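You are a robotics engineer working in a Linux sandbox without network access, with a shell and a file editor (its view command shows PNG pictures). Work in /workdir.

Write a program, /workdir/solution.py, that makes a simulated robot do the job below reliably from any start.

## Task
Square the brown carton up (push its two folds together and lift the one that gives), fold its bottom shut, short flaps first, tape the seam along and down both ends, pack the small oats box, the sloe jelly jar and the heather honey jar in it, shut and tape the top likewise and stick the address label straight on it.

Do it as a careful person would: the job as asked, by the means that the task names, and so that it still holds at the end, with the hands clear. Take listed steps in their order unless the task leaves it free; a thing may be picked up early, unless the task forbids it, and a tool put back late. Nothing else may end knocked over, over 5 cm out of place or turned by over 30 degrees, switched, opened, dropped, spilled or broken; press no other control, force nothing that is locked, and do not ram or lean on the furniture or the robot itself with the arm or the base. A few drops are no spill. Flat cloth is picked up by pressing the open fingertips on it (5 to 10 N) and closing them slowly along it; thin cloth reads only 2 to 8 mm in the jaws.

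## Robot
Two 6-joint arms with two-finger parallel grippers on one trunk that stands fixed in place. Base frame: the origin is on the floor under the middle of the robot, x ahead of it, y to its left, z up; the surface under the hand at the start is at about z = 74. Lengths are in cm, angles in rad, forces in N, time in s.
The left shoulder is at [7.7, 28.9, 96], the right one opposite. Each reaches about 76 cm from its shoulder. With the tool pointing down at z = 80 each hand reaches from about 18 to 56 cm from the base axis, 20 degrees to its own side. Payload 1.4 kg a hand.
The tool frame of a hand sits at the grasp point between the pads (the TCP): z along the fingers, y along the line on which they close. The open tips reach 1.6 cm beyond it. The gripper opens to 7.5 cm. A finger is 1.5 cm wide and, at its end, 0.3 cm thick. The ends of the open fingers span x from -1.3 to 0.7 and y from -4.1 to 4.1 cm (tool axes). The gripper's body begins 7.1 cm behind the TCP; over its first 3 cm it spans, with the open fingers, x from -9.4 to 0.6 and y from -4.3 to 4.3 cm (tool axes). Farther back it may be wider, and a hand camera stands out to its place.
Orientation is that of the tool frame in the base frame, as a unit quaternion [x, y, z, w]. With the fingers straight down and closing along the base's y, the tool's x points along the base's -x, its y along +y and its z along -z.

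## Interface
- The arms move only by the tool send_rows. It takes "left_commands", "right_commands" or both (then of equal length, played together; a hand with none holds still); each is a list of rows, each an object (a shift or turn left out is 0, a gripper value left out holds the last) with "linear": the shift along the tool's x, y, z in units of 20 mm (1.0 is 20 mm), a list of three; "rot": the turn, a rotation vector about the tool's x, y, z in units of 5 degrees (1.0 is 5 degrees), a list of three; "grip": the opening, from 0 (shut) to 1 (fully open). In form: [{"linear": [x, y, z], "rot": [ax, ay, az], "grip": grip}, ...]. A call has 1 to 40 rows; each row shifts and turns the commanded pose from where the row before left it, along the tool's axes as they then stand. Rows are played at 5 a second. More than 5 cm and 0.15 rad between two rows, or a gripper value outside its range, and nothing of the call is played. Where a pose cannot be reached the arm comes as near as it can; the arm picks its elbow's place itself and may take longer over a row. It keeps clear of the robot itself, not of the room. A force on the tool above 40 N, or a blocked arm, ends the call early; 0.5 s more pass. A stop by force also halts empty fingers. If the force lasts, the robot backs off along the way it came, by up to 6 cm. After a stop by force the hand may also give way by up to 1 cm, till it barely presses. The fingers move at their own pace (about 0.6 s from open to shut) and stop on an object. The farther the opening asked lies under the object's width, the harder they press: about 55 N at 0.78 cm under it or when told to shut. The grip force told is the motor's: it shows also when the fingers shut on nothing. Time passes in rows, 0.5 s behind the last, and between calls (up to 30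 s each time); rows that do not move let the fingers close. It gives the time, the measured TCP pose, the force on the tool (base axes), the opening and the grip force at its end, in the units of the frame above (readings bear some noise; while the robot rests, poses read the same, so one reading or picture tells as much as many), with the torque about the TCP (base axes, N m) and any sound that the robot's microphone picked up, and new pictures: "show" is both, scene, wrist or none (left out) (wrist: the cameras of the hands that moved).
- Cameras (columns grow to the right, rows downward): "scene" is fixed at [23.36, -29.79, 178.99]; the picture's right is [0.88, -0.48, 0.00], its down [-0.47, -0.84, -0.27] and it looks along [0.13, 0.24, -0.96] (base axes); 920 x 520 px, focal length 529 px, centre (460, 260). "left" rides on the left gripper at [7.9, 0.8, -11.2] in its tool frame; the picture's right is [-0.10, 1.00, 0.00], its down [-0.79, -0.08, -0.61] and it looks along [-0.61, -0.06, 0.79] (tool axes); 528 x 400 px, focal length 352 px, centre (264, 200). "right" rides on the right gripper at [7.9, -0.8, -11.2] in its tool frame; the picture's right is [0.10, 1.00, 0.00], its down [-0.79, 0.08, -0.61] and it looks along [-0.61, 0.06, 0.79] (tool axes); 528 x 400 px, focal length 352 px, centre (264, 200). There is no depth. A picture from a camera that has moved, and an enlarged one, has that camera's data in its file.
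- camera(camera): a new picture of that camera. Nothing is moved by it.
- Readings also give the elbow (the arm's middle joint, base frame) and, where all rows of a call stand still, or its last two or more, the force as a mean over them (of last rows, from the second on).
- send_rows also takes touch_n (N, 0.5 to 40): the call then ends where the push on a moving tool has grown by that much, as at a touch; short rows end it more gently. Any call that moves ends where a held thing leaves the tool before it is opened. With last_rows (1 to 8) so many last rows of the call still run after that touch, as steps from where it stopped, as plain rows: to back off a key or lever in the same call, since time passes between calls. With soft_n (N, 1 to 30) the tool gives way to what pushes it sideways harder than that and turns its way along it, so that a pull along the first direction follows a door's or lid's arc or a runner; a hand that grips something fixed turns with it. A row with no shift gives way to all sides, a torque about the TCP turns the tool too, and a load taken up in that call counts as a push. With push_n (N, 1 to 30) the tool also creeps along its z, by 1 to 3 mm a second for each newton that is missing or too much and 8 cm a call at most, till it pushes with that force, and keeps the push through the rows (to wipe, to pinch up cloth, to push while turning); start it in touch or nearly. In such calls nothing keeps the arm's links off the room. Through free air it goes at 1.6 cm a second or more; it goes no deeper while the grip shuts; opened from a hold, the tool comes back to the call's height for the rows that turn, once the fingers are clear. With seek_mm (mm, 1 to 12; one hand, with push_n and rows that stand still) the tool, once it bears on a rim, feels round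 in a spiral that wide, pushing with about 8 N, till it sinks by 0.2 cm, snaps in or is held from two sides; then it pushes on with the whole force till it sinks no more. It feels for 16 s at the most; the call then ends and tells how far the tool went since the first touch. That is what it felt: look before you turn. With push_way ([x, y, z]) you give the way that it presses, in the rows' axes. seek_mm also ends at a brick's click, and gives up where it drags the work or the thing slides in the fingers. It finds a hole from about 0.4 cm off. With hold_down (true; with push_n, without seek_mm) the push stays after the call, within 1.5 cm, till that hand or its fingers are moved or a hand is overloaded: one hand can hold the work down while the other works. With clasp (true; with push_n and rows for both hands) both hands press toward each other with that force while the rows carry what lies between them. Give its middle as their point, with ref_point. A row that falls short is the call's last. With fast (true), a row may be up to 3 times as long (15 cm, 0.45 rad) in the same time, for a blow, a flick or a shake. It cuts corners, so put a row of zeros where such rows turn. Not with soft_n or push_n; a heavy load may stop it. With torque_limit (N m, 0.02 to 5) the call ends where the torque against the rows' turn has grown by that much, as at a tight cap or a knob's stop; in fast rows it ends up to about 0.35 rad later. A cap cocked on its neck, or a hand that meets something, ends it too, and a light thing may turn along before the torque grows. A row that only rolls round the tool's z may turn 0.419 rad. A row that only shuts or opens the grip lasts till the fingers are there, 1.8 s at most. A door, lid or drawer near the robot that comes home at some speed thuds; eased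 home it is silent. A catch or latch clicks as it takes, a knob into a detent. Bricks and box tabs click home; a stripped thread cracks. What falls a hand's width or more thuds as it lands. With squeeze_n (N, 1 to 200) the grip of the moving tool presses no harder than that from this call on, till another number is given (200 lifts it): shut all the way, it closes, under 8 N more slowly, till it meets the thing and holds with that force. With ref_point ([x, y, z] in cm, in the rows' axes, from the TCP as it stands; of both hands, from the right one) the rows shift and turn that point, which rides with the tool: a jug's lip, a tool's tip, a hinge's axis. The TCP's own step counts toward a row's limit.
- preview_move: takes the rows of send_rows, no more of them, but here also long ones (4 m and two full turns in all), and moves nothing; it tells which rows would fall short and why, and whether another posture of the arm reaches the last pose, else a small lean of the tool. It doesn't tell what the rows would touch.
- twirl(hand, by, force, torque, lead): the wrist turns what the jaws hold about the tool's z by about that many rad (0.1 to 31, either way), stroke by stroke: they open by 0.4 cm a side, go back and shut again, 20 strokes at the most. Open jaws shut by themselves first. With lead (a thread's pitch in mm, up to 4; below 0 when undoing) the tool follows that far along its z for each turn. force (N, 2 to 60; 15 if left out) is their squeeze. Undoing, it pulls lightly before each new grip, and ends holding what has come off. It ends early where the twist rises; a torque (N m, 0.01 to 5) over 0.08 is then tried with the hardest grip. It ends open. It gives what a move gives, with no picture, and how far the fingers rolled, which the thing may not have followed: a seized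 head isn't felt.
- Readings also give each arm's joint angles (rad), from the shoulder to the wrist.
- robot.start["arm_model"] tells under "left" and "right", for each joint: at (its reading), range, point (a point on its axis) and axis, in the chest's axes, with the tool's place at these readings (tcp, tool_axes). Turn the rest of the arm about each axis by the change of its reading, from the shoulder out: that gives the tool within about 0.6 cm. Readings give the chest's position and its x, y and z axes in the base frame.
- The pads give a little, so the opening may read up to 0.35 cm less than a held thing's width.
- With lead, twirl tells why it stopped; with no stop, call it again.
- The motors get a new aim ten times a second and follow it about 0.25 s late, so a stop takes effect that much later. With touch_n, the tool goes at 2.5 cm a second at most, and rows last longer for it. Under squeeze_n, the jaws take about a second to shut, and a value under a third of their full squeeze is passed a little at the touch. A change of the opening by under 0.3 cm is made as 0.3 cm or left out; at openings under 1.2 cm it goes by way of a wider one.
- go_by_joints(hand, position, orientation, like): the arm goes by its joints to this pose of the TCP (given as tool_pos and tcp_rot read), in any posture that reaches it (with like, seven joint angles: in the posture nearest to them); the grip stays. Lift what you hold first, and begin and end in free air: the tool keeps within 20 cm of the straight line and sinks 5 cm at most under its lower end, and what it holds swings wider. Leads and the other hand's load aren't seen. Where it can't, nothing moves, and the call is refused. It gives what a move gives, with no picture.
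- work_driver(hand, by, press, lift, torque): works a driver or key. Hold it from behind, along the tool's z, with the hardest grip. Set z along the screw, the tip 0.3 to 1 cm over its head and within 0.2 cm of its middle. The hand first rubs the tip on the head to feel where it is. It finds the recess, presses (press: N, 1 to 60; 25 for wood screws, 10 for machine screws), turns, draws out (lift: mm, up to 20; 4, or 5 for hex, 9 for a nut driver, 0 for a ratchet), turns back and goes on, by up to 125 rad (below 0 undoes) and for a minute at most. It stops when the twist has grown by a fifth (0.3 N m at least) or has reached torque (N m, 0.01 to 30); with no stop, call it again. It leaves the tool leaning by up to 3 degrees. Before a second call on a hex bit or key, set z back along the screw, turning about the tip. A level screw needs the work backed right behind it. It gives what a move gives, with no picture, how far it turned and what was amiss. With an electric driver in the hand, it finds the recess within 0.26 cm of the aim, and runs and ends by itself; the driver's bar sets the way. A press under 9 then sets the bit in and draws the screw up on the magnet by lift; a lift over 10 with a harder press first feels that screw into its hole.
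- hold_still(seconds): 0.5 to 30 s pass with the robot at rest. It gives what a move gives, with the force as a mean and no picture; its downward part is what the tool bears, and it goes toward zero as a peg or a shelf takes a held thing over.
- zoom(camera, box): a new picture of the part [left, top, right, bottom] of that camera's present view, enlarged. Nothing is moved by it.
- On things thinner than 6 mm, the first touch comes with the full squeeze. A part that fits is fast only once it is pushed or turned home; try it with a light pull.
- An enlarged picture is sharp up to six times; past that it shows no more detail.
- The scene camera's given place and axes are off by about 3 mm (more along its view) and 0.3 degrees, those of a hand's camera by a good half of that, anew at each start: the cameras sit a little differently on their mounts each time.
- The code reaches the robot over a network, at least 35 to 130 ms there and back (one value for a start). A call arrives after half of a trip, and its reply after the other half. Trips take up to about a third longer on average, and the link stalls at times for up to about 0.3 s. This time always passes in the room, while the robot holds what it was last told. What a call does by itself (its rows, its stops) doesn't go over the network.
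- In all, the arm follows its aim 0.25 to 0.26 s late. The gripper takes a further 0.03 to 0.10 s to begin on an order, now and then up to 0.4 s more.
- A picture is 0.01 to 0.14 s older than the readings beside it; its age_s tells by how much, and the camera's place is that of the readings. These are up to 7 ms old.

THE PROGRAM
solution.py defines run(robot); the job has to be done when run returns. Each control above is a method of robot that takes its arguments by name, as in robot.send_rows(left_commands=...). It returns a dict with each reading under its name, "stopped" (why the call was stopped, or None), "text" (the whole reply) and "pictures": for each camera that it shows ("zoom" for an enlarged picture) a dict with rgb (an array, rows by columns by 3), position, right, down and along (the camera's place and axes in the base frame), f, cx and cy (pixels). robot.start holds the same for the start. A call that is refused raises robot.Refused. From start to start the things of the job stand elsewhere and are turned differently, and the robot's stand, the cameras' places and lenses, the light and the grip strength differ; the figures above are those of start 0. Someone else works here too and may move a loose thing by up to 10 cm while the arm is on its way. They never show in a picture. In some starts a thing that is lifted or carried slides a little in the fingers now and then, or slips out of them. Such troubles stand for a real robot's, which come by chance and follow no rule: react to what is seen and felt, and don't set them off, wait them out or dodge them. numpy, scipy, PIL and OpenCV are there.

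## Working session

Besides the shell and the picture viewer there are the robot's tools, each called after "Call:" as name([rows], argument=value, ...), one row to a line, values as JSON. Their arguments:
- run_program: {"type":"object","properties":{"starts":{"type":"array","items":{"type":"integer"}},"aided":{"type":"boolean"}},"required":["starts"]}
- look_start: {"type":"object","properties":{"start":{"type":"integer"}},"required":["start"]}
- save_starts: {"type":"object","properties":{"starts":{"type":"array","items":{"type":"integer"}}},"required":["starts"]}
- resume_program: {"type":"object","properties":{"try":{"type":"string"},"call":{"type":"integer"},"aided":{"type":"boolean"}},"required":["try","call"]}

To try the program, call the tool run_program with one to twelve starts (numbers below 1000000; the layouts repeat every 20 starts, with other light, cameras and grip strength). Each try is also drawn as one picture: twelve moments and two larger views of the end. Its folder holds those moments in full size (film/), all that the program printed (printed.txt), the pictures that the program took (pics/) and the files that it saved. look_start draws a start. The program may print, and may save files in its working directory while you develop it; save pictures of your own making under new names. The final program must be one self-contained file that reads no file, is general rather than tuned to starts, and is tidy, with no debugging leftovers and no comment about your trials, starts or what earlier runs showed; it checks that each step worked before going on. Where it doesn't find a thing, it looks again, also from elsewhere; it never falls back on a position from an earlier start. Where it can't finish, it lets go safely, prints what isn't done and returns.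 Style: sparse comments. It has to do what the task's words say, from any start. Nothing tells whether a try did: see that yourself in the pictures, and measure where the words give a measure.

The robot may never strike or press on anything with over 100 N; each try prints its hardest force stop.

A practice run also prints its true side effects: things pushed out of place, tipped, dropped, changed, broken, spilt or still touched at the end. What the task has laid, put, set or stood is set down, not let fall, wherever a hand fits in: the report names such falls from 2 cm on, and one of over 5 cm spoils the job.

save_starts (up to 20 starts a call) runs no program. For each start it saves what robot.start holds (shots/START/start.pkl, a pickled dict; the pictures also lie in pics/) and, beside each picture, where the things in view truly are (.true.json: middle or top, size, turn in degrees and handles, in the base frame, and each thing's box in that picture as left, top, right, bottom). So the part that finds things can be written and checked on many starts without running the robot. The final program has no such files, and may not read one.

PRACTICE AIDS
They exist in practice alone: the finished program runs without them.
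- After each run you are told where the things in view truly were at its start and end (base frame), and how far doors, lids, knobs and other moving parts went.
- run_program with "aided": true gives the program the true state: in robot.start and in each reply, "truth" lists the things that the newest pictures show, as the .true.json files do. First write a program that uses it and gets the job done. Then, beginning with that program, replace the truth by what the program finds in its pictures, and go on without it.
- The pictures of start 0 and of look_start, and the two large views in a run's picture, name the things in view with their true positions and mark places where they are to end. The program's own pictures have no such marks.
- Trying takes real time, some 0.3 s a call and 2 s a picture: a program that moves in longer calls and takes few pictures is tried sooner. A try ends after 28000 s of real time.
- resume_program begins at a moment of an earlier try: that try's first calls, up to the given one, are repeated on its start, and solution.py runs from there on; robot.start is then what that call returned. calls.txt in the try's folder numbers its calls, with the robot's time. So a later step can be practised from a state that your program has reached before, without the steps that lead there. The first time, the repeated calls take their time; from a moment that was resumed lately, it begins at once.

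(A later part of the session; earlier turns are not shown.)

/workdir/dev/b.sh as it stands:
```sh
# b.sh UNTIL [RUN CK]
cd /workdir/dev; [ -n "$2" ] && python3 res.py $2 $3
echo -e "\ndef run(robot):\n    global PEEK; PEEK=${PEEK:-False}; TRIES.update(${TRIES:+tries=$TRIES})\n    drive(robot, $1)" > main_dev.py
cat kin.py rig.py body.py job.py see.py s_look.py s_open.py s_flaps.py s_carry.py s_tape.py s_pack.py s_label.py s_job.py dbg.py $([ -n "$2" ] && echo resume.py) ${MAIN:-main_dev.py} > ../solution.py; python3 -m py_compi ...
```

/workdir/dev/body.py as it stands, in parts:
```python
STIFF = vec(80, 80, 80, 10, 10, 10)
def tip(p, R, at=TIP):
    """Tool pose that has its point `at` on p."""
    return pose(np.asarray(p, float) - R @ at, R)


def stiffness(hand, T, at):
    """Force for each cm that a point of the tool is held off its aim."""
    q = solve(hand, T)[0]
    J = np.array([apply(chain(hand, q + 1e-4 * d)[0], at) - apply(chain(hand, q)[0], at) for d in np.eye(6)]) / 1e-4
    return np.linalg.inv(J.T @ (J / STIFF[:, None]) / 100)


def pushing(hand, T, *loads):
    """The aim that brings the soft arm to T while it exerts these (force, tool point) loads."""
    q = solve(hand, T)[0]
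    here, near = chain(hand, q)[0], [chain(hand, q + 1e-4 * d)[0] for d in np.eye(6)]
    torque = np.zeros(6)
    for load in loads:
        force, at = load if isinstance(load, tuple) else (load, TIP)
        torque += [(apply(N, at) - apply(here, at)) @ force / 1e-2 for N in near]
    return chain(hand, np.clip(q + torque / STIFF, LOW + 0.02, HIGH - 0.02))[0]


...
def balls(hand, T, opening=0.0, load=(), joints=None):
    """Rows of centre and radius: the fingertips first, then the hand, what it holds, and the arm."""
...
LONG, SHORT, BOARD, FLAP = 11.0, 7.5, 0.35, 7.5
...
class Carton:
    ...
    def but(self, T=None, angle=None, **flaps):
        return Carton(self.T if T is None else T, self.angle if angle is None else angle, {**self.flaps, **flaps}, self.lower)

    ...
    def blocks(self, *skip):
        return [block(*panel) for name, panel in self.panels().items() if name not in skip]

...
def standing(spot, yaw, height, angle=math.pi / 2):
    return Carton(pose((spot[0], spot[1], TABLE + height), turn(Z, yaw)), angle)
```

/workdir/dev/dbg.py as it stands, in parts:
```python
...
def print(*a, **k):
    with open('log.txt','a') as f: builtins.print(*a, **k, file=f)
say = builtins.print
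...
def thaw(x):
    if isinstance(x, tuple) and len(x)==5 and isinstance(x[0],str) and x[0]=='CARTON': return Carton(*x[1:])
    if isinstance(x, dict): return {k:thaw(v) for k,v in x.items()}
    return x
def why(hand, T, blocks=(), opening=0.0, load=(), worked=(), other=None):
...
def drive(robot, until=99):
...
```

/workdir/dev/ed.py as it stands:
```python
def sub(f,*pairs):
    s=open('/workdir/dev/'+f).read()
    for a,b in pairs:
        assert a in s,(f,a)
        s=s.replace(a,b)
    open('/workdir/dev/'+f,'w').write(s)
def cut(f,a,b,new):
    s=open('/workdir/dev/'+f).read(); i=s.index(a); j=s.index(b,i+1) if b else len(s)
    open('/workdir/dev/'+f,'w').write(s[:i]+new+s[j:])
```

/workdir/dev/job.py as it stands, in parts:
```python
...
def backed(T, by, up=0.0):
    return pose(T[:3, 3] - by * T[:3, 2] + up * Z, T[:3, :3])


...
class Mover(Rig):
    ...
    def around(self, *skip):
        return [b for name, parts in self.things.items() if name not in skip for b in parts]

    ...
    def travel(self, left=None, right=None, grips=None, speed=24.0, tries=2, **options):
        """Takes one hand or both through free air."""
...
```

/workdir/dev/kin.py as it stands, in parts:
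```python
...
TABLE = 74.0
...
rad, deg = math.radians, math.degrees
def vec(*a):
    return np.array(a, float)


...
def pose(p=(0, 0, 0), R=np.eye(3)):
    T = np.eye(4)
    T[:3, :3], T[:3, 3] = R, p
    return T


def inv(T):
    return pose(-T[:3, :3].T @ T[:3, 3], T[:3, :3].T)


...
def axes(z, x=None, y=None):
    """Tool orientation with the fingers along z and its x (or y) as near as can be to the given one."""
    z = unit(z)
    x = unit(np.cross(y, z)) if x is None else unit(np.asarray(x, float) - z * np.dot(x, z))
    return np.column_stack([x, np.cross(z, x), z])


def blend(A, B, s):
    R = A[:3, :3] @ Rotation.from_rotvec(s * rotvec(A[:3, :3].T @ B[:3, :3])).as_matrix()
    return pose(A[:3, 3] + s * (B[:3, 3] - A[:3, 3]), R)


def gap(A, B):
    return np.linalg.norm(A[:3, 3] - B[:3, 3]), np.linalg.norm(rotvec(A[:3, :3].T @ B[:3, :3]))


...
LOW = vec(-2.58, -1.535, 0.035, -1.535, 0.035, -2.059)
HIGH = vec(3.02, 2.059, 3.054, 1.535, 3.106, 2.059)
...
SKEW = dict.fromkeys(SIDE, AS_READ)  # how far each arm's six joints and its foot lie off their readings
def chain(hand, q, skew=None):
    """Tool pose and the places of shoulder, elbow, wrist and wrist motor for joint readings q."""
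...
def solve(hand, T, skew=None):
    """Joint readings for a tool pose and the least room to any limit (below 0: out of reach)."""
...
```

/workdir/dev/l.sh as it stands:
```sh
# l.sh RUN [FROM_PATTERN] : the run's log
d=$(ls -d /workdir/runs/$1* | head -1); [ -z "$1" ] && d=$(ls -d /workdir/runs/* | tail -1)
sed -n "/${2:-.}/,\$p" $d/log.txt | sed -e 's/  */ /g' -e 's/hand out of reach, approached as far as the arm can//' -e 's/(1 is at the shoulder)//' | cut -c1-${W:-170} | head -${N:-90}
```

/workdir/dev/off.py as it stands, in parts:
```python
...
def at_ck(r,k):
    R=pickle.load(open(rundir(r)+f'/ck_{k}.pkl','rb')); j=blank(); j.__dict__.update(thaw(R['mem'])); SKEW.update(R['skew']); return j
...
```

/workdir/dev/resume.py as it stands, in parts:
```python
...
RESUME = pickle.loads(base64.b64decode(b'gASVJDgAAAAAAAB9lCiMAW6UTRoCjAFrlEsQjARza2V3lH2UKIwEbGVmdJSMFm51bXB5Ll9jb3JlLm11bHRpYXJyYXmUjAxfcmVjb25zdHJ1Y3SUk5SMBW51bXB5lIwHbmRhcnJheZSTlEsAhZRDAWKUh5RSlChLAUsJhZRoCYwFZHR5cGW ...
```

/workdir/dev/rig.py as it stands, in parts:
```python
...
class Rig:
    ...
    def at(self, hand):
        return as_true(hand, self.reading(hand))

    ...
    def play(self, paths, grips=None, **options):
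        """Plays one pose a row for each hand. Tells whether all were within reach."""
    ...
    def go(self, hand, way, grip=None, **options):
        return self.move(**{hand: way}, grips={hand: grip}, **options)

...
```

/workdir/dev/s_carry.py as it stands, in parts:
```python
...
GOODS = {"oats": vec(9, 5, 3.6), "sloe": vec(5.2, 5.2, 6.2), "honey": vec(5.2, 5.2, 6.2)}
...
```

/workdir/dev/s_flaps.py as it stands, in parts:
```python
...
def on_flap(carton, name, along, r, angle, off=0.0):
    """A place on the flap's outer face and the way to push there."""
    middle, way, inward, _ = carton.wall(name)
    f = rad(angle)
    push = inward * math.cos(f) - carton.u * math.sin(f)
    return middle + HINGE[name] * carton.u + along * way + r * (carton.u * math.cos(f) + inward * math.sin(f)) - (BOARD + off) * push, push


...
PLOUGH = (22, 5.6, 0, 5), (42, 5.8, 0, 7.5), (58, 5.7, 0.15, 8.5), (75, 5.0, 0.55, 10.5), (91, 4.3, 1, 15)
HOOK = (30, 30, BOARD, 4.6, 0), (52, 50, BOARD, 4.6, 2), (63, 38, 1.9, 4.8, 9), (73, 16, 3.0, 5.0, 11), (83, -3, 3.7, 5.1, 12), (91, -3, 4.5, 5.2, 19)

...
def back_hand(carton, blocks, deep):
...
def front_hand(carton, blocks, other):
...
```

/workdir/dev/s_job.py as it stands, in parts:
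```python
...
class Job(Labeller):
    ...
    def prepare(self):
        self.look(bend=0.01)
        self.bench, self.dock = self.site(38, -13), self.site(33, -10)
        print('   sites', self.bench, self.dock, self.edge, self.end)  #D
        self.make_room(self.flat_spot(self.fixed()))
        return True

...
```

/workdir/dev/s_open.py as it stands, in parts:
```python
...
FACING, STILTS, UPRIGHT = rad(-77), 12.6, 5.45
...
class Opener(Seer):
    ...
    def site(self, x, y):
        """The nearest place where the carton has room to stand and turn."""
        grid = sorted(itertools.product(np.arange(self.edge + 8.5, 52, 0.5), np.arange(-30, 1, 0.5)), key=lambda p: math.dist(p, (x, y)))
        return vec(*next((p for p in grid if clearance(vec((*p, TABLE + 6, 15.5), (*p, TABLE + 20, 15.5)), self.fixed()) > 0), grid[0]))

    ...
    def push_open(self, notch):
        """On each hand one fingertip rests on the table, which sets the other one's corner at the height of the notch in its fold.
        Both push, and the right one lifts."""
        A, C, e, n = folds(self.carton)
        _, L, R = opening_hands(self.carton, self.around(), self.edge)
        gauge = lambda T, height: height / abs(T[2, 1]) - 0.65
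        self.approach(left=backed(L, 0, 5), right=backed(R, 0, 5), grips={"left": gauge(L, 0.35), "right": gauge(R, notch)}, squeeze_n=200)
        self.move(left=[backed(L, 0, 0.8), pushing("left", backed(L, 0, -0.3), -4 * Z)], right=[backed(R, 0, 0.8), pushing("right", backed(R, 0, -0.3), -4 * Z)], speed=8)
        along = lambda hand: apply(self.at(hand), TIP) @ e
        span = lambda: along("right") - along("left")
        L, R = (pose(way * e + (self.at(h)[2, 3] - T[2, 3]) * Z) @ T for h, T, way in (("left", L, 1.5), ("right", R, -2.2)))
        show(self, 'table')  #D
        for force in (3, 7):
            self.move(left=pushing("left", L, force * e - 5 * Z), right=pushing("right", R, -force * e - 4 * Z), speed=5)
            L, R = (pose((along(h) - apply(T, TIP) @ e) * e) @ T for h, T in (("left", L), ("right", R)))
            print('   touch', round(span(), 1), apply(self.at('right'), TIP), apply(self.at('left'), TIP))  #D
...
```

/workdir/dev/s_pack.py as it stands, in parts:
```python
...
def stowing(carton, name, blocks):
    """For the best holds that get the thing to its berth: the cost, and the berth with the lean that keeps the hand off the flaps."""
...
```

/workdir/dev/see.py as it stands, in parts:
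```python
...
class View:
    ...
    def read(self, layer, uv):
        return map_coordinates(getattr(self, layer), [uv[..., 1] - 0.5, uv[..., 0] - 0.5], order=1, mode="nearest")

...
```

Call:
resume_program(try="103_start27", call=538, aided=true)

```text
start 27: the program ran to its end; ended at 749 s after 33 calls; force stops 0; side effects: none; picture: runs/104_start27/film.png
truly, at the start (base frame, cm): brown carton middle [38.3, -16.7, 74.2], turned -110.0 degrees; small oats box middle [46.3, 27.3, 75.8], turned 80.0 degrees; brown carton inside top [34.1, -15.2, 81.8], turned -110.0 degrees; sloe jelly jar middle [28.2, 15.1, 77.1], turned -118.0 degrees; heather honey jar middle [23.0, 27.1, 77.1], turned 69.0 degrees; address label middle [45.1, 9.6, 81.5], turned -124.0 degrees; brown carton left bottom flap middle [31.5, -10.5, 74.8], turned to 0.0 degrees (shut 90.0, open 0.0); brown carton front bottom flap middle [29.9, -13.7, 74.2], turned to 0.0 degrees (shut 90.0, open 0.0); brown carton left wall middle [39.5, -13.4, 74.8], turned to 2.0 degrees (shut 90.0, open 0.0); brown carton back bottom flap middle [24.8, -27.8, 75.1], turned to 0.0 degrees (shut 90.0, open 0.0); brown carton left top flap middle [47.5, -16.3, 74.8], turned to 0.0 degrees (shut 90.0, open 0.0); brown carton back wall middle [33.2, -30.8, 75.1], turned to 178.0 degrees (shut 90.0, open 0.0); brown carton front top flap middle [46.6, -19.7, 74.2], turned to 0.0 degrees (shut 90.0, open 0.0); label feeder middle [47.3, 8.1, 77.7], turned -124.0 degrees; brown carton back top flap middle [41.6, -33.8, 75.1], turned to 0.0 degrees (shut 90.0, open 0.0)
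truly, at the end (base frame, cm): brown carton middle [25.9, -10.3, 79.2], turned 101.0 degrees; small oats box middle [36.8, -9.2, 76.4], turned -75.0 degrees; address label middle [45.1, 9.6, 81.5], turned -124.0 degrees; brown carton front top flap middle [28.8, -9.7, 86.6], turned to 52.2 degrees (shut 90.0, open 0.0); brown carton left top flap middle [34.8, -16.0, 84.1], turned to 87.6 degrees (shut 90.0, open 0.0); brown carton left wall middle [35.6, -19.7, 79.2], turned to 89.3 degrees (shut 90.0, open 0.0); brown carton right top flap middle [32.0, -1.5, 83.9], turned to 90.1 degrees (shut 90.0, open 0.0); brown carton back top flap middle [38.9, -7.6, 87.5], turned to 32.9 degrees (shut 90.0, open 0.0); brown carton left bottom flap middle [34.8, -16.0, 74.6], turned to 89.9 degrees (shut 90.0, open 0.0); brown carton right wall middle [31.2, 2.2, 79.2], turned to 89.3 degrees (shut 90.0, open 0.0); brown carton back wall middle [40.9, -7.2, 79.2], turned to 90.7 degrees (shut 90.0, open 0.0); brown carton back bottom flap middle [37.2, -7.9, 74.2], turned to 90.2 degrees (shut 90.0, open 0.0); label feeder middle [47.3, 8.1, 77.7], turned -124.0 degrees; red tape gun middle [43.5, -52.8, 76.9], turned 26.0 degrees
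truly, parts that move: brown carton left bottom flap turns from 90 (shut) to 0 (open) degrees: 0 at the start, 0 to 93.8 on the way, 89.9 at the end; brown carton front bottom flap turns from 90 (shut) to 0 (open) degrees: 0 at the start, 0 to 90.5 on the way, 90.2 at the end; brown carton left wall turns from 90 (shut) to 0 (open) degrees: 2 at the start, 2 to 89.3 on the way, 89.3 at the end; brown carton back bottom flap turns from 90 (shut) to 0 (open) degrees: 0 at the start, 0 to 90.5 on the way, 90.2 at the end; brown carton left top flap turns from 90 (shut) to 0 (open) degrees: 0 at the start, -53 to 111.8 on the way, 87.6 at the end; brown carton back wall turns from 90 (shut) to 0 (open) degrees: 178 at the start, 90.7 to 178 on the way, 90.7 at the end; brown carton front top flap turns from 90 (shut) to 0 (open) degrees: 0 at the start, -19 to 90.3 on the way, 52.2 at the end; brown carton back top flap turns from 90 (shut) to 0 (open) degrees: 0 at the start, -23.9 to 50 on the way, 32.9 at the end
FAILED 16 fold and tape the top's long flaps stopped in row 6 (right hand): the arm was blocked (hand on something outside); the commanded pose is now the measured one
```

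```bash
cd /workdir/dev; ./l.sh 104; ls /workdir/runs/104*/pics/*.png | tail -12 | xargs -n1 basename | tr '\n' ' '
```

```text
-- ck 16 call 538 real 0
== shut_long () t709
 back 2.0
 front -0.4
 ! tight way 1.2 ('left', 'stand:-2.0')
 peek#3 o[33.4 -8.6 79.2] yaw-79 u[-0. 0.] th91 25 -4 90 88 l[-3.2 -7.5 9.7] r[5.9 6. 5.3]
 peek#6 o[33.3 -8.6 79.2] yaw-79 u[ 0. -0.] th91 90 -2 90 90 l[-3.2 -3.5 5. ] r[5.9 5.8 5.4]
 peek#9 o[33.3 -8.5 79.2] yaw-79 u[-0. -0.] th91 90 1 90 90 l[-3.3 -3.5 5. ] r[ 5.6 7.5 10.3]
 miss [ 0.37 0.06 -0.44] [-2.4 -0.3 0.1] 0.29
 peek#12 o[33.3 -8.5 79.2] yaw-79 u[-0. -0.] th91 90 30 90 90 l[-3.3 -3.5 5. ] r[5.5 5.1 9.6]
 miss [ 0.01 -0.25 -0.16] [1.7 1.4 3.6] 0.32
 peek#15 o[33.3 -8.6 79.2] yaw-79 u[0. 0.] th91 90 50 90 90 l[-3.3 -3.5 5. ] r[5.5 3.6 8.4]
 miss [ 0.05 -0.22 -0.11] [1.4 2.1 3.1] 0.29
 ! stop 743.8 stopped in row 6 (right hand): the arm was blocked (hand on something outside); the commanded pose is now the []
 AMISS stopped in row 6 (right hand): the arm was blocked (hand on something outside); the commanded pose i
FAILED stopped in row 6 (right hand): the arm was blocked (hand on something outside); the commanded pose is now the measured one
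609_zoom.png 610_left.png 611_right.png 614_zoom.png 615_left.png 616_right.png 619_zoom.png 620_left.png 621_right.png 623_zoom.png 624_left.png 625_right.png 
```

```bash
cd /workdir/dev; cat > e1.py <<'E'
exec(open('off.py').read())
for r,k in ((103,16),(97,6)):
    j=at_ck(r,k); c=j.carton; deep=c.flaps['right']<rad(84)
    room,(_,_,back)=back_hand(c,j.around(),deep); print(room,deep)
    for T,(a,lean,op,rr,f) in zip(back[2:],HOOK):
        F=f*on_flap(c,'back',0,rr,a-5)[1]; P=pushing('right',T,F)
        print(a,solve('right',T)[0],round(solve('right',T)[1],2),(inv(c.T)@T)[:3,3],c.T[:3,:3].T@T[:3,2],c.T[:3,:3].T@T[:3,0],np.round(gap(T,P),2))
E
python3 e1.py; grep -n "STIFF\|^LOW\|^HIGH" kin.py body.py | head -4;  sed -n '560,575p' /workdir/runs/104*/calls.txt
```

```text
2.0 True
30 [ 0.41  0.03  2.28  0.31  1.27 -1.42] 0.64 [ 6.5   4.65 10.37] [-0.37  0.46 -0.8 ] [ 0.93  0.19 -0.32] [0. 0.]
52 [ 0.47 -0.07  2.72 -0.37  1.36 -1.43] 0.33 [6.5  2.9  8.96] [-0.37  0.71 -0.6 ] [ 0.93  0.29 -0.24] [2.18 0.07]
63 [ 0.45 -0.08  2.58 -0.03  1.31 -1.4 ] 0.47 [6.5  1.77 8.1 ] [-0.37  0.57 -0.73] [ 0.93  0.23 -0.3 ] [9.3  0.33]
73 [ 0.41  0.09  2.21  0.54  1.23 -1.4 ] 0.66 [6.5  0.99 7.82] [-0.37  0.26 -0.89] [ 0.93  0.1  -0.36] [8.04 0.3 ]
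83 [ 0.38  0.35  1.86  0.98  1.16 -1.42] 0.56 [6.5  0.71 7.55] [-0.37 -0.05 -0.93] [ 0.93 -0.02 -0.37] [4.3  0.16]
91 [ 0.39  0.34  1.9   0.94  1.16 -1.41] 0.59 [6.5  0.12 6.86] [-0.37 -0.05 -0.93] [ 0.93 -0.02 -0.37] [5.17 0.17]
2.0 False
30 [ 0.23  0.09  1.9   0.7   1.14 -1.64] 0.42 [ 6.2   4.64 10.37] [-0.37  0.46 -0.8 ] [ 0.93  0.19 -0.32] [0. 0.]
52 [ 0.22 -0.14  2.41  0.07  1.12 -1.63] 0.43 [6.2  2.89 8.96] [-0.37  0.71 -0.6 ] [ 0.93  0.29 -0.24] [2.12 0.08]
63 [ 0.22 -0.09  2.24  0.39  1.13 -1.64] 0.42 [6.2  1.75 8.1 ] [-0.37  0.57 -0.73] [ 0.93  0.23 -0.3 ] [8.81 0.33]
73 [ 0.23  0.16  1.83  0.95  1.15 -1.64] 0.42 [6.2  0.98 7.82] [-0.37  0.26 -0.89] [ 0.93  0.1  -0.36] [7.21 0.29]
83 [ 0.24  0.45  1.41  1.4   1.17 -1.63] 0.14 [6.2  0.7  7.55] [-0.37 -0.05 -0.93] [ 0.93 -0.02 -0.37] [3.71 0.15]
91 [ 0.24  0.43  1.47  1.36  1.17 -1.64] 0.17 [6.2  0.11 6.86] [-0.37 -0.05 -0.93] [ 0.93 -0.02 -0.37] [4.83 0.16]
kin.py:68:LOW = vec(-2.58, -1.535, 0.035, -1.535, 0.035, -2.059)
kin.py:69:HIGH = vec(3.02, 2.059, 3.054, 1.535, 3.106, 2.059)
body.py:3:STIFF = vec(80, 80, 80, 10, 10, 10)
body.py:15:    return np.linalg.inv(J.T @ (J / STIFF[:, None]) / 100)
560 739.9 s send_rows
561 739.9 s zoom
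562 740.0 s camera
563 740.0 s camera
564 741.2 s send_rows
565 741.3 s zoom
566 741.4 s camera
567 741.4 s camera
568 743.8 s send_rows
569 744.9 s send_rows
570 746.1 s send_rows
571 749.1 s send_rows
```

```bash
cd /workdir/dev; cat > p1.py <<'E'
from ed import *
sub('body.py',("""    return chain(hand, np.clip(q + torque / STIFF, LOW + 0.02, HIGH - 0.02))[0]
""","""    bent = lambda share: chain(hand, np.clip(q + share * torque / STIFF, LOW + 0.02, HIGH - 0.02))[0]
    return bent(YIELD / max(YIELD, gap(here, bent(1))[0]))
"""),("STIFF = vec(80, 80, 80, 10, 10, 10)\n","STIFF = vec(80, 80, 80, 10, 10, 10)\nYIELD = 7.6  # an arm that lies much farther off its aim counts as blocked\n"))
E
python3 p1.py; sed -n 1,18p body.py; cat > e1.py <<'E'
exec(open('off.py').read())
j=at_ck(103,16); c0=j.carton
for d in ((33,-9),(35,-10),(36,-12),(38,-13),(35,-6)):
    c=c0.but(standing(d,FACING,UPRIGHT).T)
    room,(_,_,back)=back_hand(c,j.around(),True)
    other=np.vstack([balls("right", T, 4) for T in back[1:]])
    room,(cost,front)=front_hand(c,j.around(),other)
    print(d,round(room,1),round(cost,1),[why('left',T,j.around(),other=other) for T in [pose(-3*c.a-c.b)@front[0]]+front], [round(min(o[0] for o in stowing(c.but(front=0,back=0,left=-.45,right=-.45),n,j.around())),1) for n in GOODS])
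E
python3 e1.py
```

```text
STIFF = vec(80, 80, 80, 10, 10, 10)
YIELD = 7.6  # an arm that lies much farther off its aim counts as blocked


def tip(p, R, at=TIP):
    """Tool pose that has its point `at` on p."""
    return pose(np.asarray(p, float) - R @ at, R)


def stiffness(hand, T, at):
    """Force for each cm that a point of the tool is held off its aim."""
    q = solve(hand, T)[0]
    J = np.array([apply(chain(hand, q + 1e-4 * d)[0], at) - apply(chain(hand, q)[0], at) for d in np.eye(6)]) / 1e-4
    return np.linalg.inv(J.T @ (J / STIFF[:, None]) / 100)


(33, -9) -0.3 1.0 ['stand:-2.0', 'stand:-0.3', 'other:1.5', 'other:1.7', 'other:2.3', 'other:2.7', 'other:2.7'] [0.9, 0.8, 0.7]
(35, -10) 1.5 1.0 ['stand:0.0', 'stand:1.7', 'other:1.5', 'other:1.7', 'other:2.3', 'other:2.7', 'other:2.7'] [0.9, 0.9, 1.0]
(36, -12) 2.0 1.1 ['stand:0.6', 'stand:2.2', 'other:3.5', 'other:3.6', 'other:4.1', 'other:4.7', 'stand:3.5'] [1.0, 0.9, 2.6]
(38, -13) 2.0 1.1 ['stand:2.6', 'stand:4.1', 'other:3.5', 'other:3.6', 'other:4.1', 'other:4.7', 'stand:4.3'] [2.3, 1.4, 2.6]
(35, -6) 1.5 1.0 ['stand:0.0', 'stand:1.7', 'other:1.5', 'other:1.7', 'other:2.3', 'other:2.7', 'other:2.7'] [0.9, 0.8, 0.7]
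```

```bash
cd /workdir/dev; cat > p1.py <<'E'
from ed import *
sub('s_job.py',("self.site(33, -10)","self.site(35, -9)"))
E
python3 p1.py; grep -c "stiffness(" s_*.py job.py rig.py | grep -v ":0"; TRIES=1 ./b.sh 20 103 16
```

```text
103_start27 call 538
built
```

Call:
resume_program(try="103_start27", call=538, aided=true)

```text
start 27: the program ran to its end; ended at 747 s after 18 calls; force stops 0; side effects: none; picture: runs/105_start27/film.png
truly, at the start (base frame, cm): brown carton middle [38.3, -16.7, 74.2], turned -110.0 degrees; small oats box middle [46.3, 27.3, 75.8], turned 80.0 degrees; brown carton inside top [34.1, -15.2, 81.8], turned -110.0 degrees; sloe jelly jar middle [28.2, 15.1, 77.1], turned -118.0 degrees; heather honey jar middle [23.0, 27.1, 77.1], turned 69.0 degrees; address label middle [45.1, 9.6, 81.5], turned -124.0 degrees; brown carton left bottom flap middle [31.5, -10.5, 74.8], turned to 0.0 degrees (shut 90.0, open 0.0); brown carton front bottom flap middle [29.9, -13.7, 74.2], turned to 0.0 degrees (shut 90.0, open 0.0); brown carton left wall middle [39.5, -13.4, 74.8], turned to 2.0 degrees (shut 90.0, open 0.0); brown carton back bottom flap middle [24.8, -27.8, 75.1], turned to 0.0 degrees (shut 90.0, open 0.0); brown carton left top flap middle [47.5, -16.3, 74.8], turned to 0.0 degrees (shut 90.0, open 0.0); brown carton back wall middle [33.2, -30.8, 75.1], turned to 178.0 degrees (shut 90.0, open 0.0); brown carton front top flap middle [46.6, -19.7, 74.2], turned to 0.0 degrees (shut 90.0, open 0.0); label feeder middle [47.3, 8.1, 77.7], turned -124.0 degrees; brown carton back top flap middle [41.6, -33.8, 75.1], turned to 0.0 degrees (shut 90.0, open 0.0)
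truly, at the end (base frame, cm): brown carton middle [25.7, -10.2, 79.2], turned 100.0 degrees; small oats box middle [36.6, -9.3, 76.4], turned -76.0 degrees; sloe jelly jar middle [31.6, -15.9, 77.8], turned -124.0 degrees; address label middle [45.1, 9.6, 81.5], turned -124.0 degrees; brown carton front top flap middle [28.6, -9.7, 86.7], turned to 51.7 degrees (shut 90.0, open 0.0); brown carton left top flap middle [34.5, -16.0, 84.1], turned to 87.6 degrees (shut 90.0, open 0.0); brown carton left wall middle [35.2, -19.8, 79.2], turned to 89.3 degrees (shut 90.0, open 0.0); brown carton right top flap middle [32.0, -1.5, 83.9], turned to 90.1 degrees (shut 90.0, open 0.0); brown carton back top flap middle [39.2, -7.6, 87.8], turned to 23.9 degrees (shut 90.0, open 0.0); brown carton left bottom flap middle [34.5, -16.0, 74.6], turned to 89.9 degrees (shut 90.0, open 0.0); brown carton right wall middle [31.2, 2.2, 79.2], turned to 89.3 degrees (shut 90.0, open 0.0); brown carton back wall middle [40.8, -7.3, 79.2], turned to 90.7 degrees (shut 90.0, open 0.0); brown carton back bottom flap middle [37.0, -8.0, 74.2], turned to 90.2 degrees (shut 90.0, open 0.0); red tape gun middle [43.5, -52.8, 76.9], turned 26.0 degrees; label feeder middle [47.3, 8.1, 77.7], turned -124.0 degrees
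truly, parts that move: brown carton left bottom flap turns from 90 (shut) to 0 (open) degrees: 0 at the start, 0 to 90 on the way, 89.9 at the end; brown carton front bottom flap turns from 90 (shut) to 0 (open) degrees: 0 at the start, 0 to 90.3 on the way, 90.2 at the end; brown carton left wall turns from 90 (shut) to 0 (open) degrees: 2 at the start, 2 to 89.3 on the way, 89.3 at the end; brown carton back bottom flap turns from 90 (shut) to 0 (open) degrees: 0 at the start, 0 to 90.3 on the way, 90.2 at the end; brown carton left top flap turns from 90 (shut) to 0 (open) degrees: 0 at the start, 0 to 90 on the way, 87.6 at the end; brown carton back wall turns from 90 (shut) to 0 (open) degrees: 178 at the start, 90.7 to 178 on the way, 90.7 at the end; brown carton front top flap turns from 90 (shut) to 0 (open) degrees: 0 at the start, -5.6 to 90.3 on the way, 51.7 at the end; brown carton back top flap turns from 90 (shut) to 0 (open) degrees: 0 at the start, -8.3 to 49.5 on the way, 23.9 at the end
FAILED 16 fold and tape the top's long flaps stopped in row 5 (right hand): the arm was blocked (hand on something outside); the commanded pose is now the measured one
```

```bash
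cd /workdir/dev; ./l.sh 105 | grep -v "heard: rip"
```

```text
-- ck 16 call 538 real 0
== shut_long () t709
 back 2.0
 front -0.4
 ! tight way 1.2 ('left', 'stand:-2.0')
 ! stop 741.9 stopped in row 5 (right hand): the arm was blocked (hand on something outside); the commanded pose is now the []
 AMISS stopped in row 5 (right hand): the arm was blocked (hand on something outside); the commanded pose i
FAILED stopped in row 5 (right hand): the arm was blocked (hand on something outside); the commanded pose is now the measured one
```

```bash
cd /workdir/dev; cat > e2.py <<'E'

def run(robot):
    global YIELD
    YIELD=99
    job=drive(robot,0) if 0 else Job.__new__(Job)
    job.__dict__.update(thaw(RESUME['mem'])); job.robot=robot; SKEW.update(RESUME['skew'])
    for tilt,step,rows in ((5,2,1),(60,1,1),(60,1,3),(60,3,1)):
        T=tip((44,-33,TABLE),axes(math.sin(rad(tilt))*X-math.cos(rad(tilt))*Z,x=-X if tilt<30 else Z))
        job.travel(right=backed(T,0,3),grips={'right':0}); job.go('right',T,speed=5)
        for F in np.arange(2,34,step):
            A=pushing('right',T,-F*Z); before=job.at('right')
            try: job.play({'right':[blend(job.aim['right'],A,(k+1)/rows) for k in range(rows)]})
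            except Amiss as e:
                say(tilt,step,rows,'blocked at',F,np.round(gap(before,A),2),(solve('right',A)[0]-solve('right',before)[0]).round(2),'ok',ok,str(e)[:60]); break
            ok=np.round(gap(job.at('right'),A),2)
        else: say(tilt,'never',ok)
        job.go('right',backed(T,0,3))
E
MAIN=e2.py ./b.sh 20 103 16
```

```text
103_start27 call 538
built
```

Call:
resume_program(try="103_start27", call=538, aided=true)

```text
start 27: the program crashed; ended at 730 s after 20 calls; force stops 1, the hardest at 49 N; side effects: none; picture: runs/106_start27/film.png
truly, at the start (base frame, cm): brown carton middle [38.3, -16.7, 74.2], turned -110.0 degrees; small oats box middle [46.3, 27.3, 75.8], turned 80.0 degrees; brown carton inside top [34.1, -15.2, 81.8], turned -110.0 degrees; sloe jelly jar middle [28.2, 15.1, 77.1], turned -118.0 degrees; heather honey jar middle [23.0, 27.1, 77.1], turned 69.0 degrees; address label middle [45.1, 9.6, 81.5], turned -124.0 degrees; brown carton left bottom flap middle [31.5, -10.5, 74.8], turned to 0.0 degrees (shut 90.0, open 0.0); brown carton front bottom flap middle [29.9, -13.7, 74.2], turned to 0.0 degrees (shut 90.0, open 0.0); brown carton left wall middle [39.5, -13.4, 74.8], turned to 2.0 degrees (shut 90.0, open 0.0); brown carton back bottom flap middle [24.8, -27.8, 75.1], turned to 0.0 degrees (shut 90.0, open 0.0); brown carton left top flap middle [47.5, -16.3, 74.8], turned to 0.0 degrees (shut 90.0, open 0.0); brown carton back wall middle [33.2, -30.8, 75.1], turned to 178.0 degrees (shut 90.0, open 0.0); brown carton front top flap middle [46.6, -19.7, 74.2], turned to 0.0 degrees (shut 90.0, open 0.0); label feeder middle [47.3, 8.1, 77.7], turned -124.0 degrees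; brown carton back top flap middle [41.6, -33.8, 75.1], turned to 0.0 degrees (shut 90.0, open 0.0)
truly, at the end (base frame, cm): brown carton middle [25.7, -10.4, 79.2], turned 102.0 degrees; small oats box middle [36.6, -9.2, 76.4], turned -74.0 degrees; brown carton inside top [33.2, -8.8, 74.8], turned 102.0 degrees; sloe jelly jar middle [31.8, -15.9, 77.8], turned -122.0 degrees; heather honey jar middle [29.9, -8.9, 77.5], turned -32.0 degrees; address label middle [45.1, 9.6, 81.5], turned -124.0 degrees; brown carton left wall middle [35.5, -19.7, 79.2], turned to 89.3 degrees (shut 90.0, open 0.0); red tape gun middle [43.5, -52.8, 76.9], turned 26.0 degrees; brown carton left bottom flap middle [34.7, -15.9, 74.6], turned to 90.0 degrees (shut 90.0, open 0.0); brown carton left top flap middle [34.8, -16.4, 85.8], turned to 60.7 degrees (shut 90.0, open 0.0); brown carton back bottom flap middle [36.9, -7.8, 74.2], turned to 90.3 degrees (shut 90.0, open 0.0); brown carton back wall middle [40.7, -7.0, 79.2], turned to 90.7 degrees (shut 90.0, open 0.0); brown carton front bottom flap middle [29.4, -9.6, 74.2], turned to 90.3 degrees (shut 90.0, open 0.0); brown carton back top flap middle [41.2, -6.9, 88.1], turned to -8.3 degrees (shut 90.0, open 0.0); brown carton right top flap middle [31.7, -1.5, 83.9], turned to 90.3 degrees (shut 90.0, open 0.0); brown carton right wall middle [30.9, 2.2, 79.2], turned to 89.3 degrees (shut 90.0, open 0.0)
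truly, parts that move: brown carton left bottom flap turns from 90 (shut) to 0 (open) degrees: 0 at the start, 0 to 90 on the way, 90 at the end; brown carton front bottom flap turns from 90 (shut) to 0 (open) degrees: 0 at the start, 0 to 90.3 on the way, 90.3 at the end; brown carton left wall turns from 90 (shut) to 0 (open) degrees: 2 at the start, 2 to 89.3 on the way, 89.3 at the end; brown carton back bottom flap turns from 90 (shut) to 0 (open) degrees: 0 at the start, 0 to 90.3 on the way, 90.3 at the end; brown carton left top flap turns from 90 (shut) to 0 (open) degrees: 0 at the start, 0 to 60.7 on the way, 60.7 at the end; brown carton back wall turns from 90 (shut) to 0 (open) degrees: 178 at the start, 90.7 to 178 on the way, 90.7 at the end; brown carton front top flap turns from 90 (shut) to 0 (open) degrees: 0 at the start, -5.6 to 0 on the way, -5.6 at the end; brown carton back top flap turns from 90 (shut) to 0 (open) degrees: 0 at the start, -8.3 to 0 on the way, -8.3 at the end
5 never [8.   0.16]
Traceback (most recent call last):
  File "solution.py", line 2242, in run
    job.travel(right=backed(T,0,3),grips={'right':0}); job.go('right',T,speed=5)
    ~~~~~~~~~~^^^^^^^^^^^^^^^^^^^^^^^^^^^^^^^^^^^^^^^
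  File "solution.py", line 549, in travel
    if not self.play({h: [self.bearing(h, T) for T in p] for h, p in part.items()}, grips, **options):
           ~~~~~~~~~^^^^^^^^^^^^^^^^^^^^^^^^^^^^^^^^^^^^^^^^^^^^^^^^^^^^^^^^^^^^^^^^^^^^^^^^^^^^^^^^^
  File "solution.py", line 206, in play
    raise Amiss(self.last["stopped"])
<run_path>.Amiss: stopped in row 8 (right hand): the force on the tool passed its limit at 49 N (the readings are from after the stop); the commanded pose is now the measured one
```

```bash
cd /workdir/dev; sed -i 's/for tilt,step,rows in .*/for tilt,step,rows in ((48,1,1),(48,1,4),(48,4,3)):/; s/x=-X if tilt<30 else Z))/x=-Y)); say(why("right",T,job.around()+job.carton.blocks()),solve("right",T)[0])/; s/tip((44,-33,TABLE)/tip((52,-33,TABLE)/' e2.py; cat > e1.py <<'E'
exec(open('off.py').read())
j=at_ck(103,16)
for x in (Y,-Y):
    T=tip((52,-33,TABLE),axes(math.sin(rad(48))*X-math.cos(rad(48))*Z,x=x)); print(why("right",T,j.around()+j.carton.blocks()),solve("right",T)[0],gap(T,pushing('right',T,-10*Z)))
E
python3 e1.py; MAIN=e2.py ./b.sh 20 103 16
```

```text
table:2.4 [-0.21  0.79  2.24 -0.66  1.39  1.41] (7.605791051311992, 0.24297697930694356)
table:2.4 [ 0.03  0.78  2.28 -0.7   1.57 -1.57] (7.6109952867818755, 0.2427016666791)
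103_start27 call 538
built
```

Call:
resume_program(try="103_start27", call=538, aided=true)

```text
start 27: the program crashed; ended at 746 s after 33 calls; force stops 1, the hardest at 40 N; side effects: none; picture: runs/107_start27/film.png
truly, at the start (base frame, cm): brown carton middle [38.3, -16.7, 74.2], turned -110.0 degrees; small oats box middle [46.3, 27.3, 75.8], turned 80.0 degrees; brown carton inside top [34.1, -15.2, 81.8], turned -110.0 degrees; sloe jelly jar middle [28.2, 15.1, 77.1], turned -118.0 degrees; heather honey jar middle [23.0, 27.1, 77.1], turned 69.0 degrees; address label middle [45.1, 9.6, 81.5], turned -124.0 degrees; brown carton left bottom flap middle [31.5, -10.5, 74.8], turned to 0.0 degrees (shut 90.0, open 0.0); brown carton front bottom flap middle [29.9, -13.7, 74.2], turned to 0.0 degrees (shut 90.0, open 0.0); brown carton left wall middle [39.5, -13.4, 74.8], turned to 2.0 degrees (shut 90.0, open 0.0); brown carton back bottom flap middle [24.8, -27.8, 75.1], turned to 0.0 degrees (shut 90.0, open 0.0); brown carton left top flap middle [47.5, -16.3, 74.8], turned to 0.0 degrees (shut 90.0, open 0.0); brown carton back wall middle [33.2, -30.8, 75.1], turned to 178.0 degrees (shut 90.0, open 0.0); brown carton front top flap middle [46.6, -19.7, 74.2], turned to 0.0 degrees (shut 90.0, open 0.0); label feeder middle [47.3, 8.1, 77.7], turned -124.0 degrees; brown carton back top flap middle [41.6, -33.8, 75.1], turned to 0.0 degrees (shut 90.0, open 0.0)
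truly, at the end (base frame, cm): brown carton middle [25.7, -10.4, 79.2], turned 102.0 degrees; small oats box middle [36.6, -9.2, 76.4], turned -74.0 degrees; brown carton inside top [33.2, -8.8, 74.8], turned 102.0 degrees; sloe jelly jar middle [31.8, -15.9, 77.8], turned -122.0 degrees; heather honey jar middle [29.9, -8.9, 77.5], turned -32.0 degrees; address label middle [45.1, 9.6, 81.5], turned -124.0 degrees; red tape gun middle [43.5, -52.8, 76.9], turned 26.0 degrees; brown carton left wall middle [35.5, -19.7, 79.2], turned to 89.3 degrees (shut 90.0, open 0.0); brown carton left bottom flap middle [34.7, -15.9, 74.6], turned to 90.0 degrees (shut 90.0, open 0.0); brown carton left top flap middle [34.8, -16.4, 85.8], turned to 60.7 degrees (shut 90.0, open 0.0); carton leaflet middle [75.1, -21.1, 87.3], turned -95.0 degrees; brown carton back wall middle [40.7, -7.0, 79.2], turned to 90.7 degrees (shut 90.0, open 0.0); brown carton back bottom flap middle [36.9, -7.8, 74.2], turned to 90.3 degrees (shut 90.0, open 0.0); brown carton back top flap middle [41.2, -6.9, 88.1], turned to -8.3 degrees (shut 90.0, open 0.0); brown carton right top flap middle [31.7, -1.5, 83.9], turned to 90.3 degrees (shut 90.0, open 0.0); brown carton front bottom flap middle [29.4, -9.6, 74.2], turned to 90.3 degrees (shut 90.0, open 0.0)
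truly, parts that move: brown carton left bottom flap turns from 90 (shut) to 0 (open) degrees: 0 at the start, 0 to 90 on the way, 90 at the end; brown carton front bottom flap turns from 90 (shut) to 0 (open) degrees: 0 at the start, 0 to 90.3 on the way, 90.3 at the end; brown carton left wall turns from 90 (shut) to 0 (open) degrees: 2 at the start, 2 to 89.3 on the way, 89.3 at the end; brown carton back bottom flap turns from 90 (shut) to 0 (open) degrees: 0 at the start, 0 to 90.3 on the way, 90.3 at the end; brown carton left top flap turns from 90 (shut) to 0 (open) degrees: 0 at the start, 0 to 60.7 on the way, 60.7 at the end; brown carton back wall turns from 90 (shut) to 0 (open) degrees: 178 at the start, 90.7 to 178 on the way, 90.7 at the end; brown carton front top flap turns from 90 (shut) to 0 (open) degrees: 0 at the start, -5.6 to 0 on the way, -5.6 at the end; brown carton back top flap turns from 90 (shut) to 0 (open) degrees: 0 at the start, -8.3 to 0 on the way, -8.3 at the end
table:2.4 [ 0.03  0.78  2.28 -0.7   1.57 -1.57]
48 1 1 blocked at 13 [10.82  0.35] [ 0.    0.08  0.03  0.23 -0.04  0.03] ok [9.95 0.32] stopped in row 1 (right hand): the arm was blocked (hand on 
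table:2.4 [ 0.03  0.78  2.28 -0.7   1.57 -1.57]
48 1 4 blocked at 14 [11.33  0.36] [-0.    0.1   0.02  0.23 -0.05  0.04] ok [10.47  0.33] stopped in row 4 (right hand): the arm was blocked (hand on 
table:2.4 [ 0.03  0.78  2.28 -0.7   1.57 -1.57]
Traceback (most recent call last):
  File "solution.py", line 2242, in run
    job.travel(right=backed(T,0,3),grips={'right':0}); job.go('right',T,speed=5)
                                                       ~~~~~~^^^^^^^^^^^^^^^^^^^
  File "solution.py", line 233, in go
    return self.move(**{hand: way}, grips={hand: grip}, **options)
           ~~~~~~~~~^^^^^^^^^^^^^^^^^^^^^^^^^^^^^^^^^^^^^^^^^^^^^^
  File "solution.py", line 230, in move
    return self.play(paths, grips, **options)
           ~~~~~~~~~^^^^^^^^^^^^^^^^^^^^^^^^^
  File "solution.py", line 206, in play
    raise Amiss(self.last["stopped"])
<run_path>.Amiss: stopped in row 3 (right hand): the force on the tool passed its limit at 40 N (the readings are from after the stop); the commanded pose is now the measured one
```

```bash
cd /workdir/dev; cat > p1.py <<'E'
from ed import *
sub('s_flaps.py',("HOOK = (30, 30, BOARD, 4.6, 0), (52, 50, BOARD, 4.6, 2), (63, 38, 1.9, 4.8, 9), (73, 16, 3.0, 5.0, 11), (83, -3, 3.7, 5.1, 12), (91, -3, 4.5, 5.2, 19)",
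"HOOK = ((30, 30, BOARD, 4.6, 0), (50, 48, BOARD, 4.6, 2), (47, 28, 1.8, 5.3, 5.5), (61, 20, 2.4, 5.6, 8), (73, 10, 3.0, 5.5, 10), (83, -3, 3.7, 5.3, 12),\n        (91, -3, 4.5, 5.2, 19))"))
sub('body.py',("YIELD = 7.6","YIELD = 8.2"))
sub('s_open.py',("""pushing("right", backed(R, 0, -0.3), -4 * Z)], speed=8)""","""pushing("right", backed(R, 0, -0.3), -4 * Z)], speed=4)"""))
E
python3 p1.py; cat > e1.py <<'E'
exec(open('off.py').read())
for r,k,d in ((103,16,(35,-9)),(97,6,(38,-13)),(97,6,(43,-13))):
    j=at_ck(r,k); c=j.carton; c=c.but(standing(d,FACING,c.o[2]-TABLE).T); deep=c.flaps['right']<rad(84)
    room,(_,_,back)=back_hand(c,j.around(),deep); print(room,deep)
    print([(a,round(solve('right',T)[1],2),round(gap(T,pushing('right',T,f*on_flap(c,'back',0,rr,a-5)[1]))[0],1)) for T,(a,lean,op,rr,f) in zip(back[2:],HOOK)])
    room,(cost,front)=front_hand(c,j.around(),np.vstack([balls("right", T, 4) for T in back[1:]]))
    print(room,[(a,round(solve('left',T)[1],2),round(gap(T,pushing('left',T,f*on_flap(c,'front',0,rr,max(45,a-5))[1]))[0],1)) for T,(a,rr,_,f) in zip(front[1:],PLOUGH)])
E
python3 e1.py; TRIES=1 ./b.sh 20 103 16
```

```text
2.0 True
[(30, 0.61, 0.0), (50, 0.44, 2.2), (47, 0.62, 5.6), (61, 0.62, 7.1), (73, 0.62, 6.5), (83, 0.52, 4.4), (91, 0.55, 5.3)]
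1.636548562834348 [(22, 0.92, 2.6), (42, 0.96, 3.9), (58, 0.99, 4.4), (75, 1.04, 6.2), (91, 0.93, 8.3)]
2.0 False
[(30, 0.48, 0.0), (50, 0.48, 2.1), (47, 0.48, 5.1), (61, 0.48, 6.4), (73, 0.46, 5.8), (83, 0.17, 3.8), (91, 0.2, 4.9)]
2.0 [(22, 0.78, 2.8), (42, 0.78, 4.2), (58, 0.85, 4.7), (75, 1.02, 6.5), (91, 1.11, 8.3)]
2.0 False
[(30, 0.67, 0.0), (50, 0.65, 1.6), (47, 0.68, 4.0), (61, 0.63, 5.3), (73, 0.41, 5.4), (83, 0.09, 4.9), (91, 0.13, 7.3)]
2.0 [(22, 0.69, 2.9), (42, 0.65, 4.4), (58, 0.72, 4.9), (75, 0.95, 6.6), (91, 1.15, 8.3)]
103_start27 call 538
built
```

Call:
resume_program(try="103_start27", call=538, aided=true)

```text
start 27: the program ran to its end; ended at 957 s after 163 calls; force stops 0; side effects: parcel label is still touched; parcel label does not stay where it was left; picture: runs/108_start27/film.png
truly, at the start (base frame, cm): brown carton middle [38.3, -16.7, 74.2], turned -110.0 degrees; small oats box middle [46.3, 27.3, 75.8], turned 80.0 degrees; brown carton inside top [34.1, -15.2, 81.8], turned -110.0 degrees; sloe jelly jar middle [28.2, 15.1, 77.1], turned -118.0 degrees; heather honey jar middle [23.0, 27.1, 77.1], turned 69.0 degrees; address label middle [45.1, 9.6, 81.5], turned -124.0 degrees; brown carton left bottom flap middle [31.5, -10.5, 74.8], turned to 0.0 degrees (shut 90.0, open 0.0); brown carton front bottom flap middle [29.9, -13.7, 74.2], turned to 0.0 degrees (shut 90.0, open 0.0); brown carton left wall middle [39.5, -13.4, 74.8], turned to 2.0 degrees (shut 90.0, open 0.0); brown carton back bottom flap middle [24.8, -27.8, 75.1], turned to 0.0 degrees (shut 90.0, open 0.0); brown carton left top flap middle [47.5, -16.3, 74.8], turned to 0.0 degrees (shut 90.0, open 0.0); brown carton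 back wall middle [33.2, -30.8, 75.1], turned to 178.0 degrees (shut 90.0, open 0.0); brown carton front top flap middle [46.6, -19.7, 74.2], turned to 0.0 degrees (shut 90.0, open 0.0); label feeder middle [47.3, 8.1, 77.7], turned -124.0 degrees; brown carton back top flap middle [41.6, -33.8, 75.1], turned to 0.0 degrees (shut 90.0, open 0.0)
truly, at the end (base frame, cm): brown carton middle [46.9, -11.7, 79.2], turned -83.0 degrees; address label middle [26.4, 14.7, 98.1], turned 162.0 degrees; brown carton right top flap middle [40.2, -20.0, 83.9], turned to 90.1 degrees (shut 90.0, open 0.0); brown carton right wall middle [40.7, -23.8, 79.2], turned to 89.3 degrees (shut 90.0, open 0.0); brown carton back top flap middle [35.5, -13.3, 84.3], turned to 90.2 degrees (shut 90.0, open 0.0); brown carton back wall middle [31.7, -13.8, 79.2], turned to 90.7 degrees (shut 90.0, open 0.0); brown carton left top flap middle [38.4, -5.4, 83.9], turned to 89.9 degrees (shut 90.0, open 0.0); red tape gun middle [43.3, -53.1, 76.9], turned 28.0 degrees; brown carton front top flap middle [43.1, -12.2, 84.3], turned to 90.1 degrees (shut 90.0, open 0.0); brown carton left wall middle [37.9, -1.6, 79.2], turned to 89.3 degrees (shut 90.0, open 0.0); label feeder middle [47.3, 8.1, 77.7], turned -124.0 degrees
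truly, parts that move: brown carton left bottom flap turns from 90 (shut) to 0 (open) degrees: 0 at the start, 0 to 90 on the way, 89.7 at the end; brown carton front bottom flap turns from 90 (shut) to 0 (open) degrees: 0 at the start, 0 to 90.3 on the way, 90 at the end; brown carton left wall turns from 90 (shut) to 0 (open) degrees: 2 at the start, 2 to 89.3 on the way, 89.3 at the end; brown carton back bottom flap turns from 90 (shut) to 0 (open) degrees: 0 at the start, 0 to 90.3 on the way, 90 at the end; brown carton left top flap turns from 90 (shut) to 0 (open) degrees: 0 at the start, 0 to 90 on the way, 89.9 at the end; brown carton back wall turns from 90 (shut) to 0 (open) degrees: 178 at the start, 90.7 to 178 on the way, 90.7 at the end; brown carton front top flap turns from 90 (shut) to 0 (open) degrees: 0 at the start, -5.6 to 90.3 on the way, 90.1 at the end; brown carton back top flap turns from 90 (shut) to 0 (open) degrees: 0 at the start, -8.3 to 90.3 on the way, 90.2 at the end
FAILED 19 stick the label on the label is not in the fingers
```

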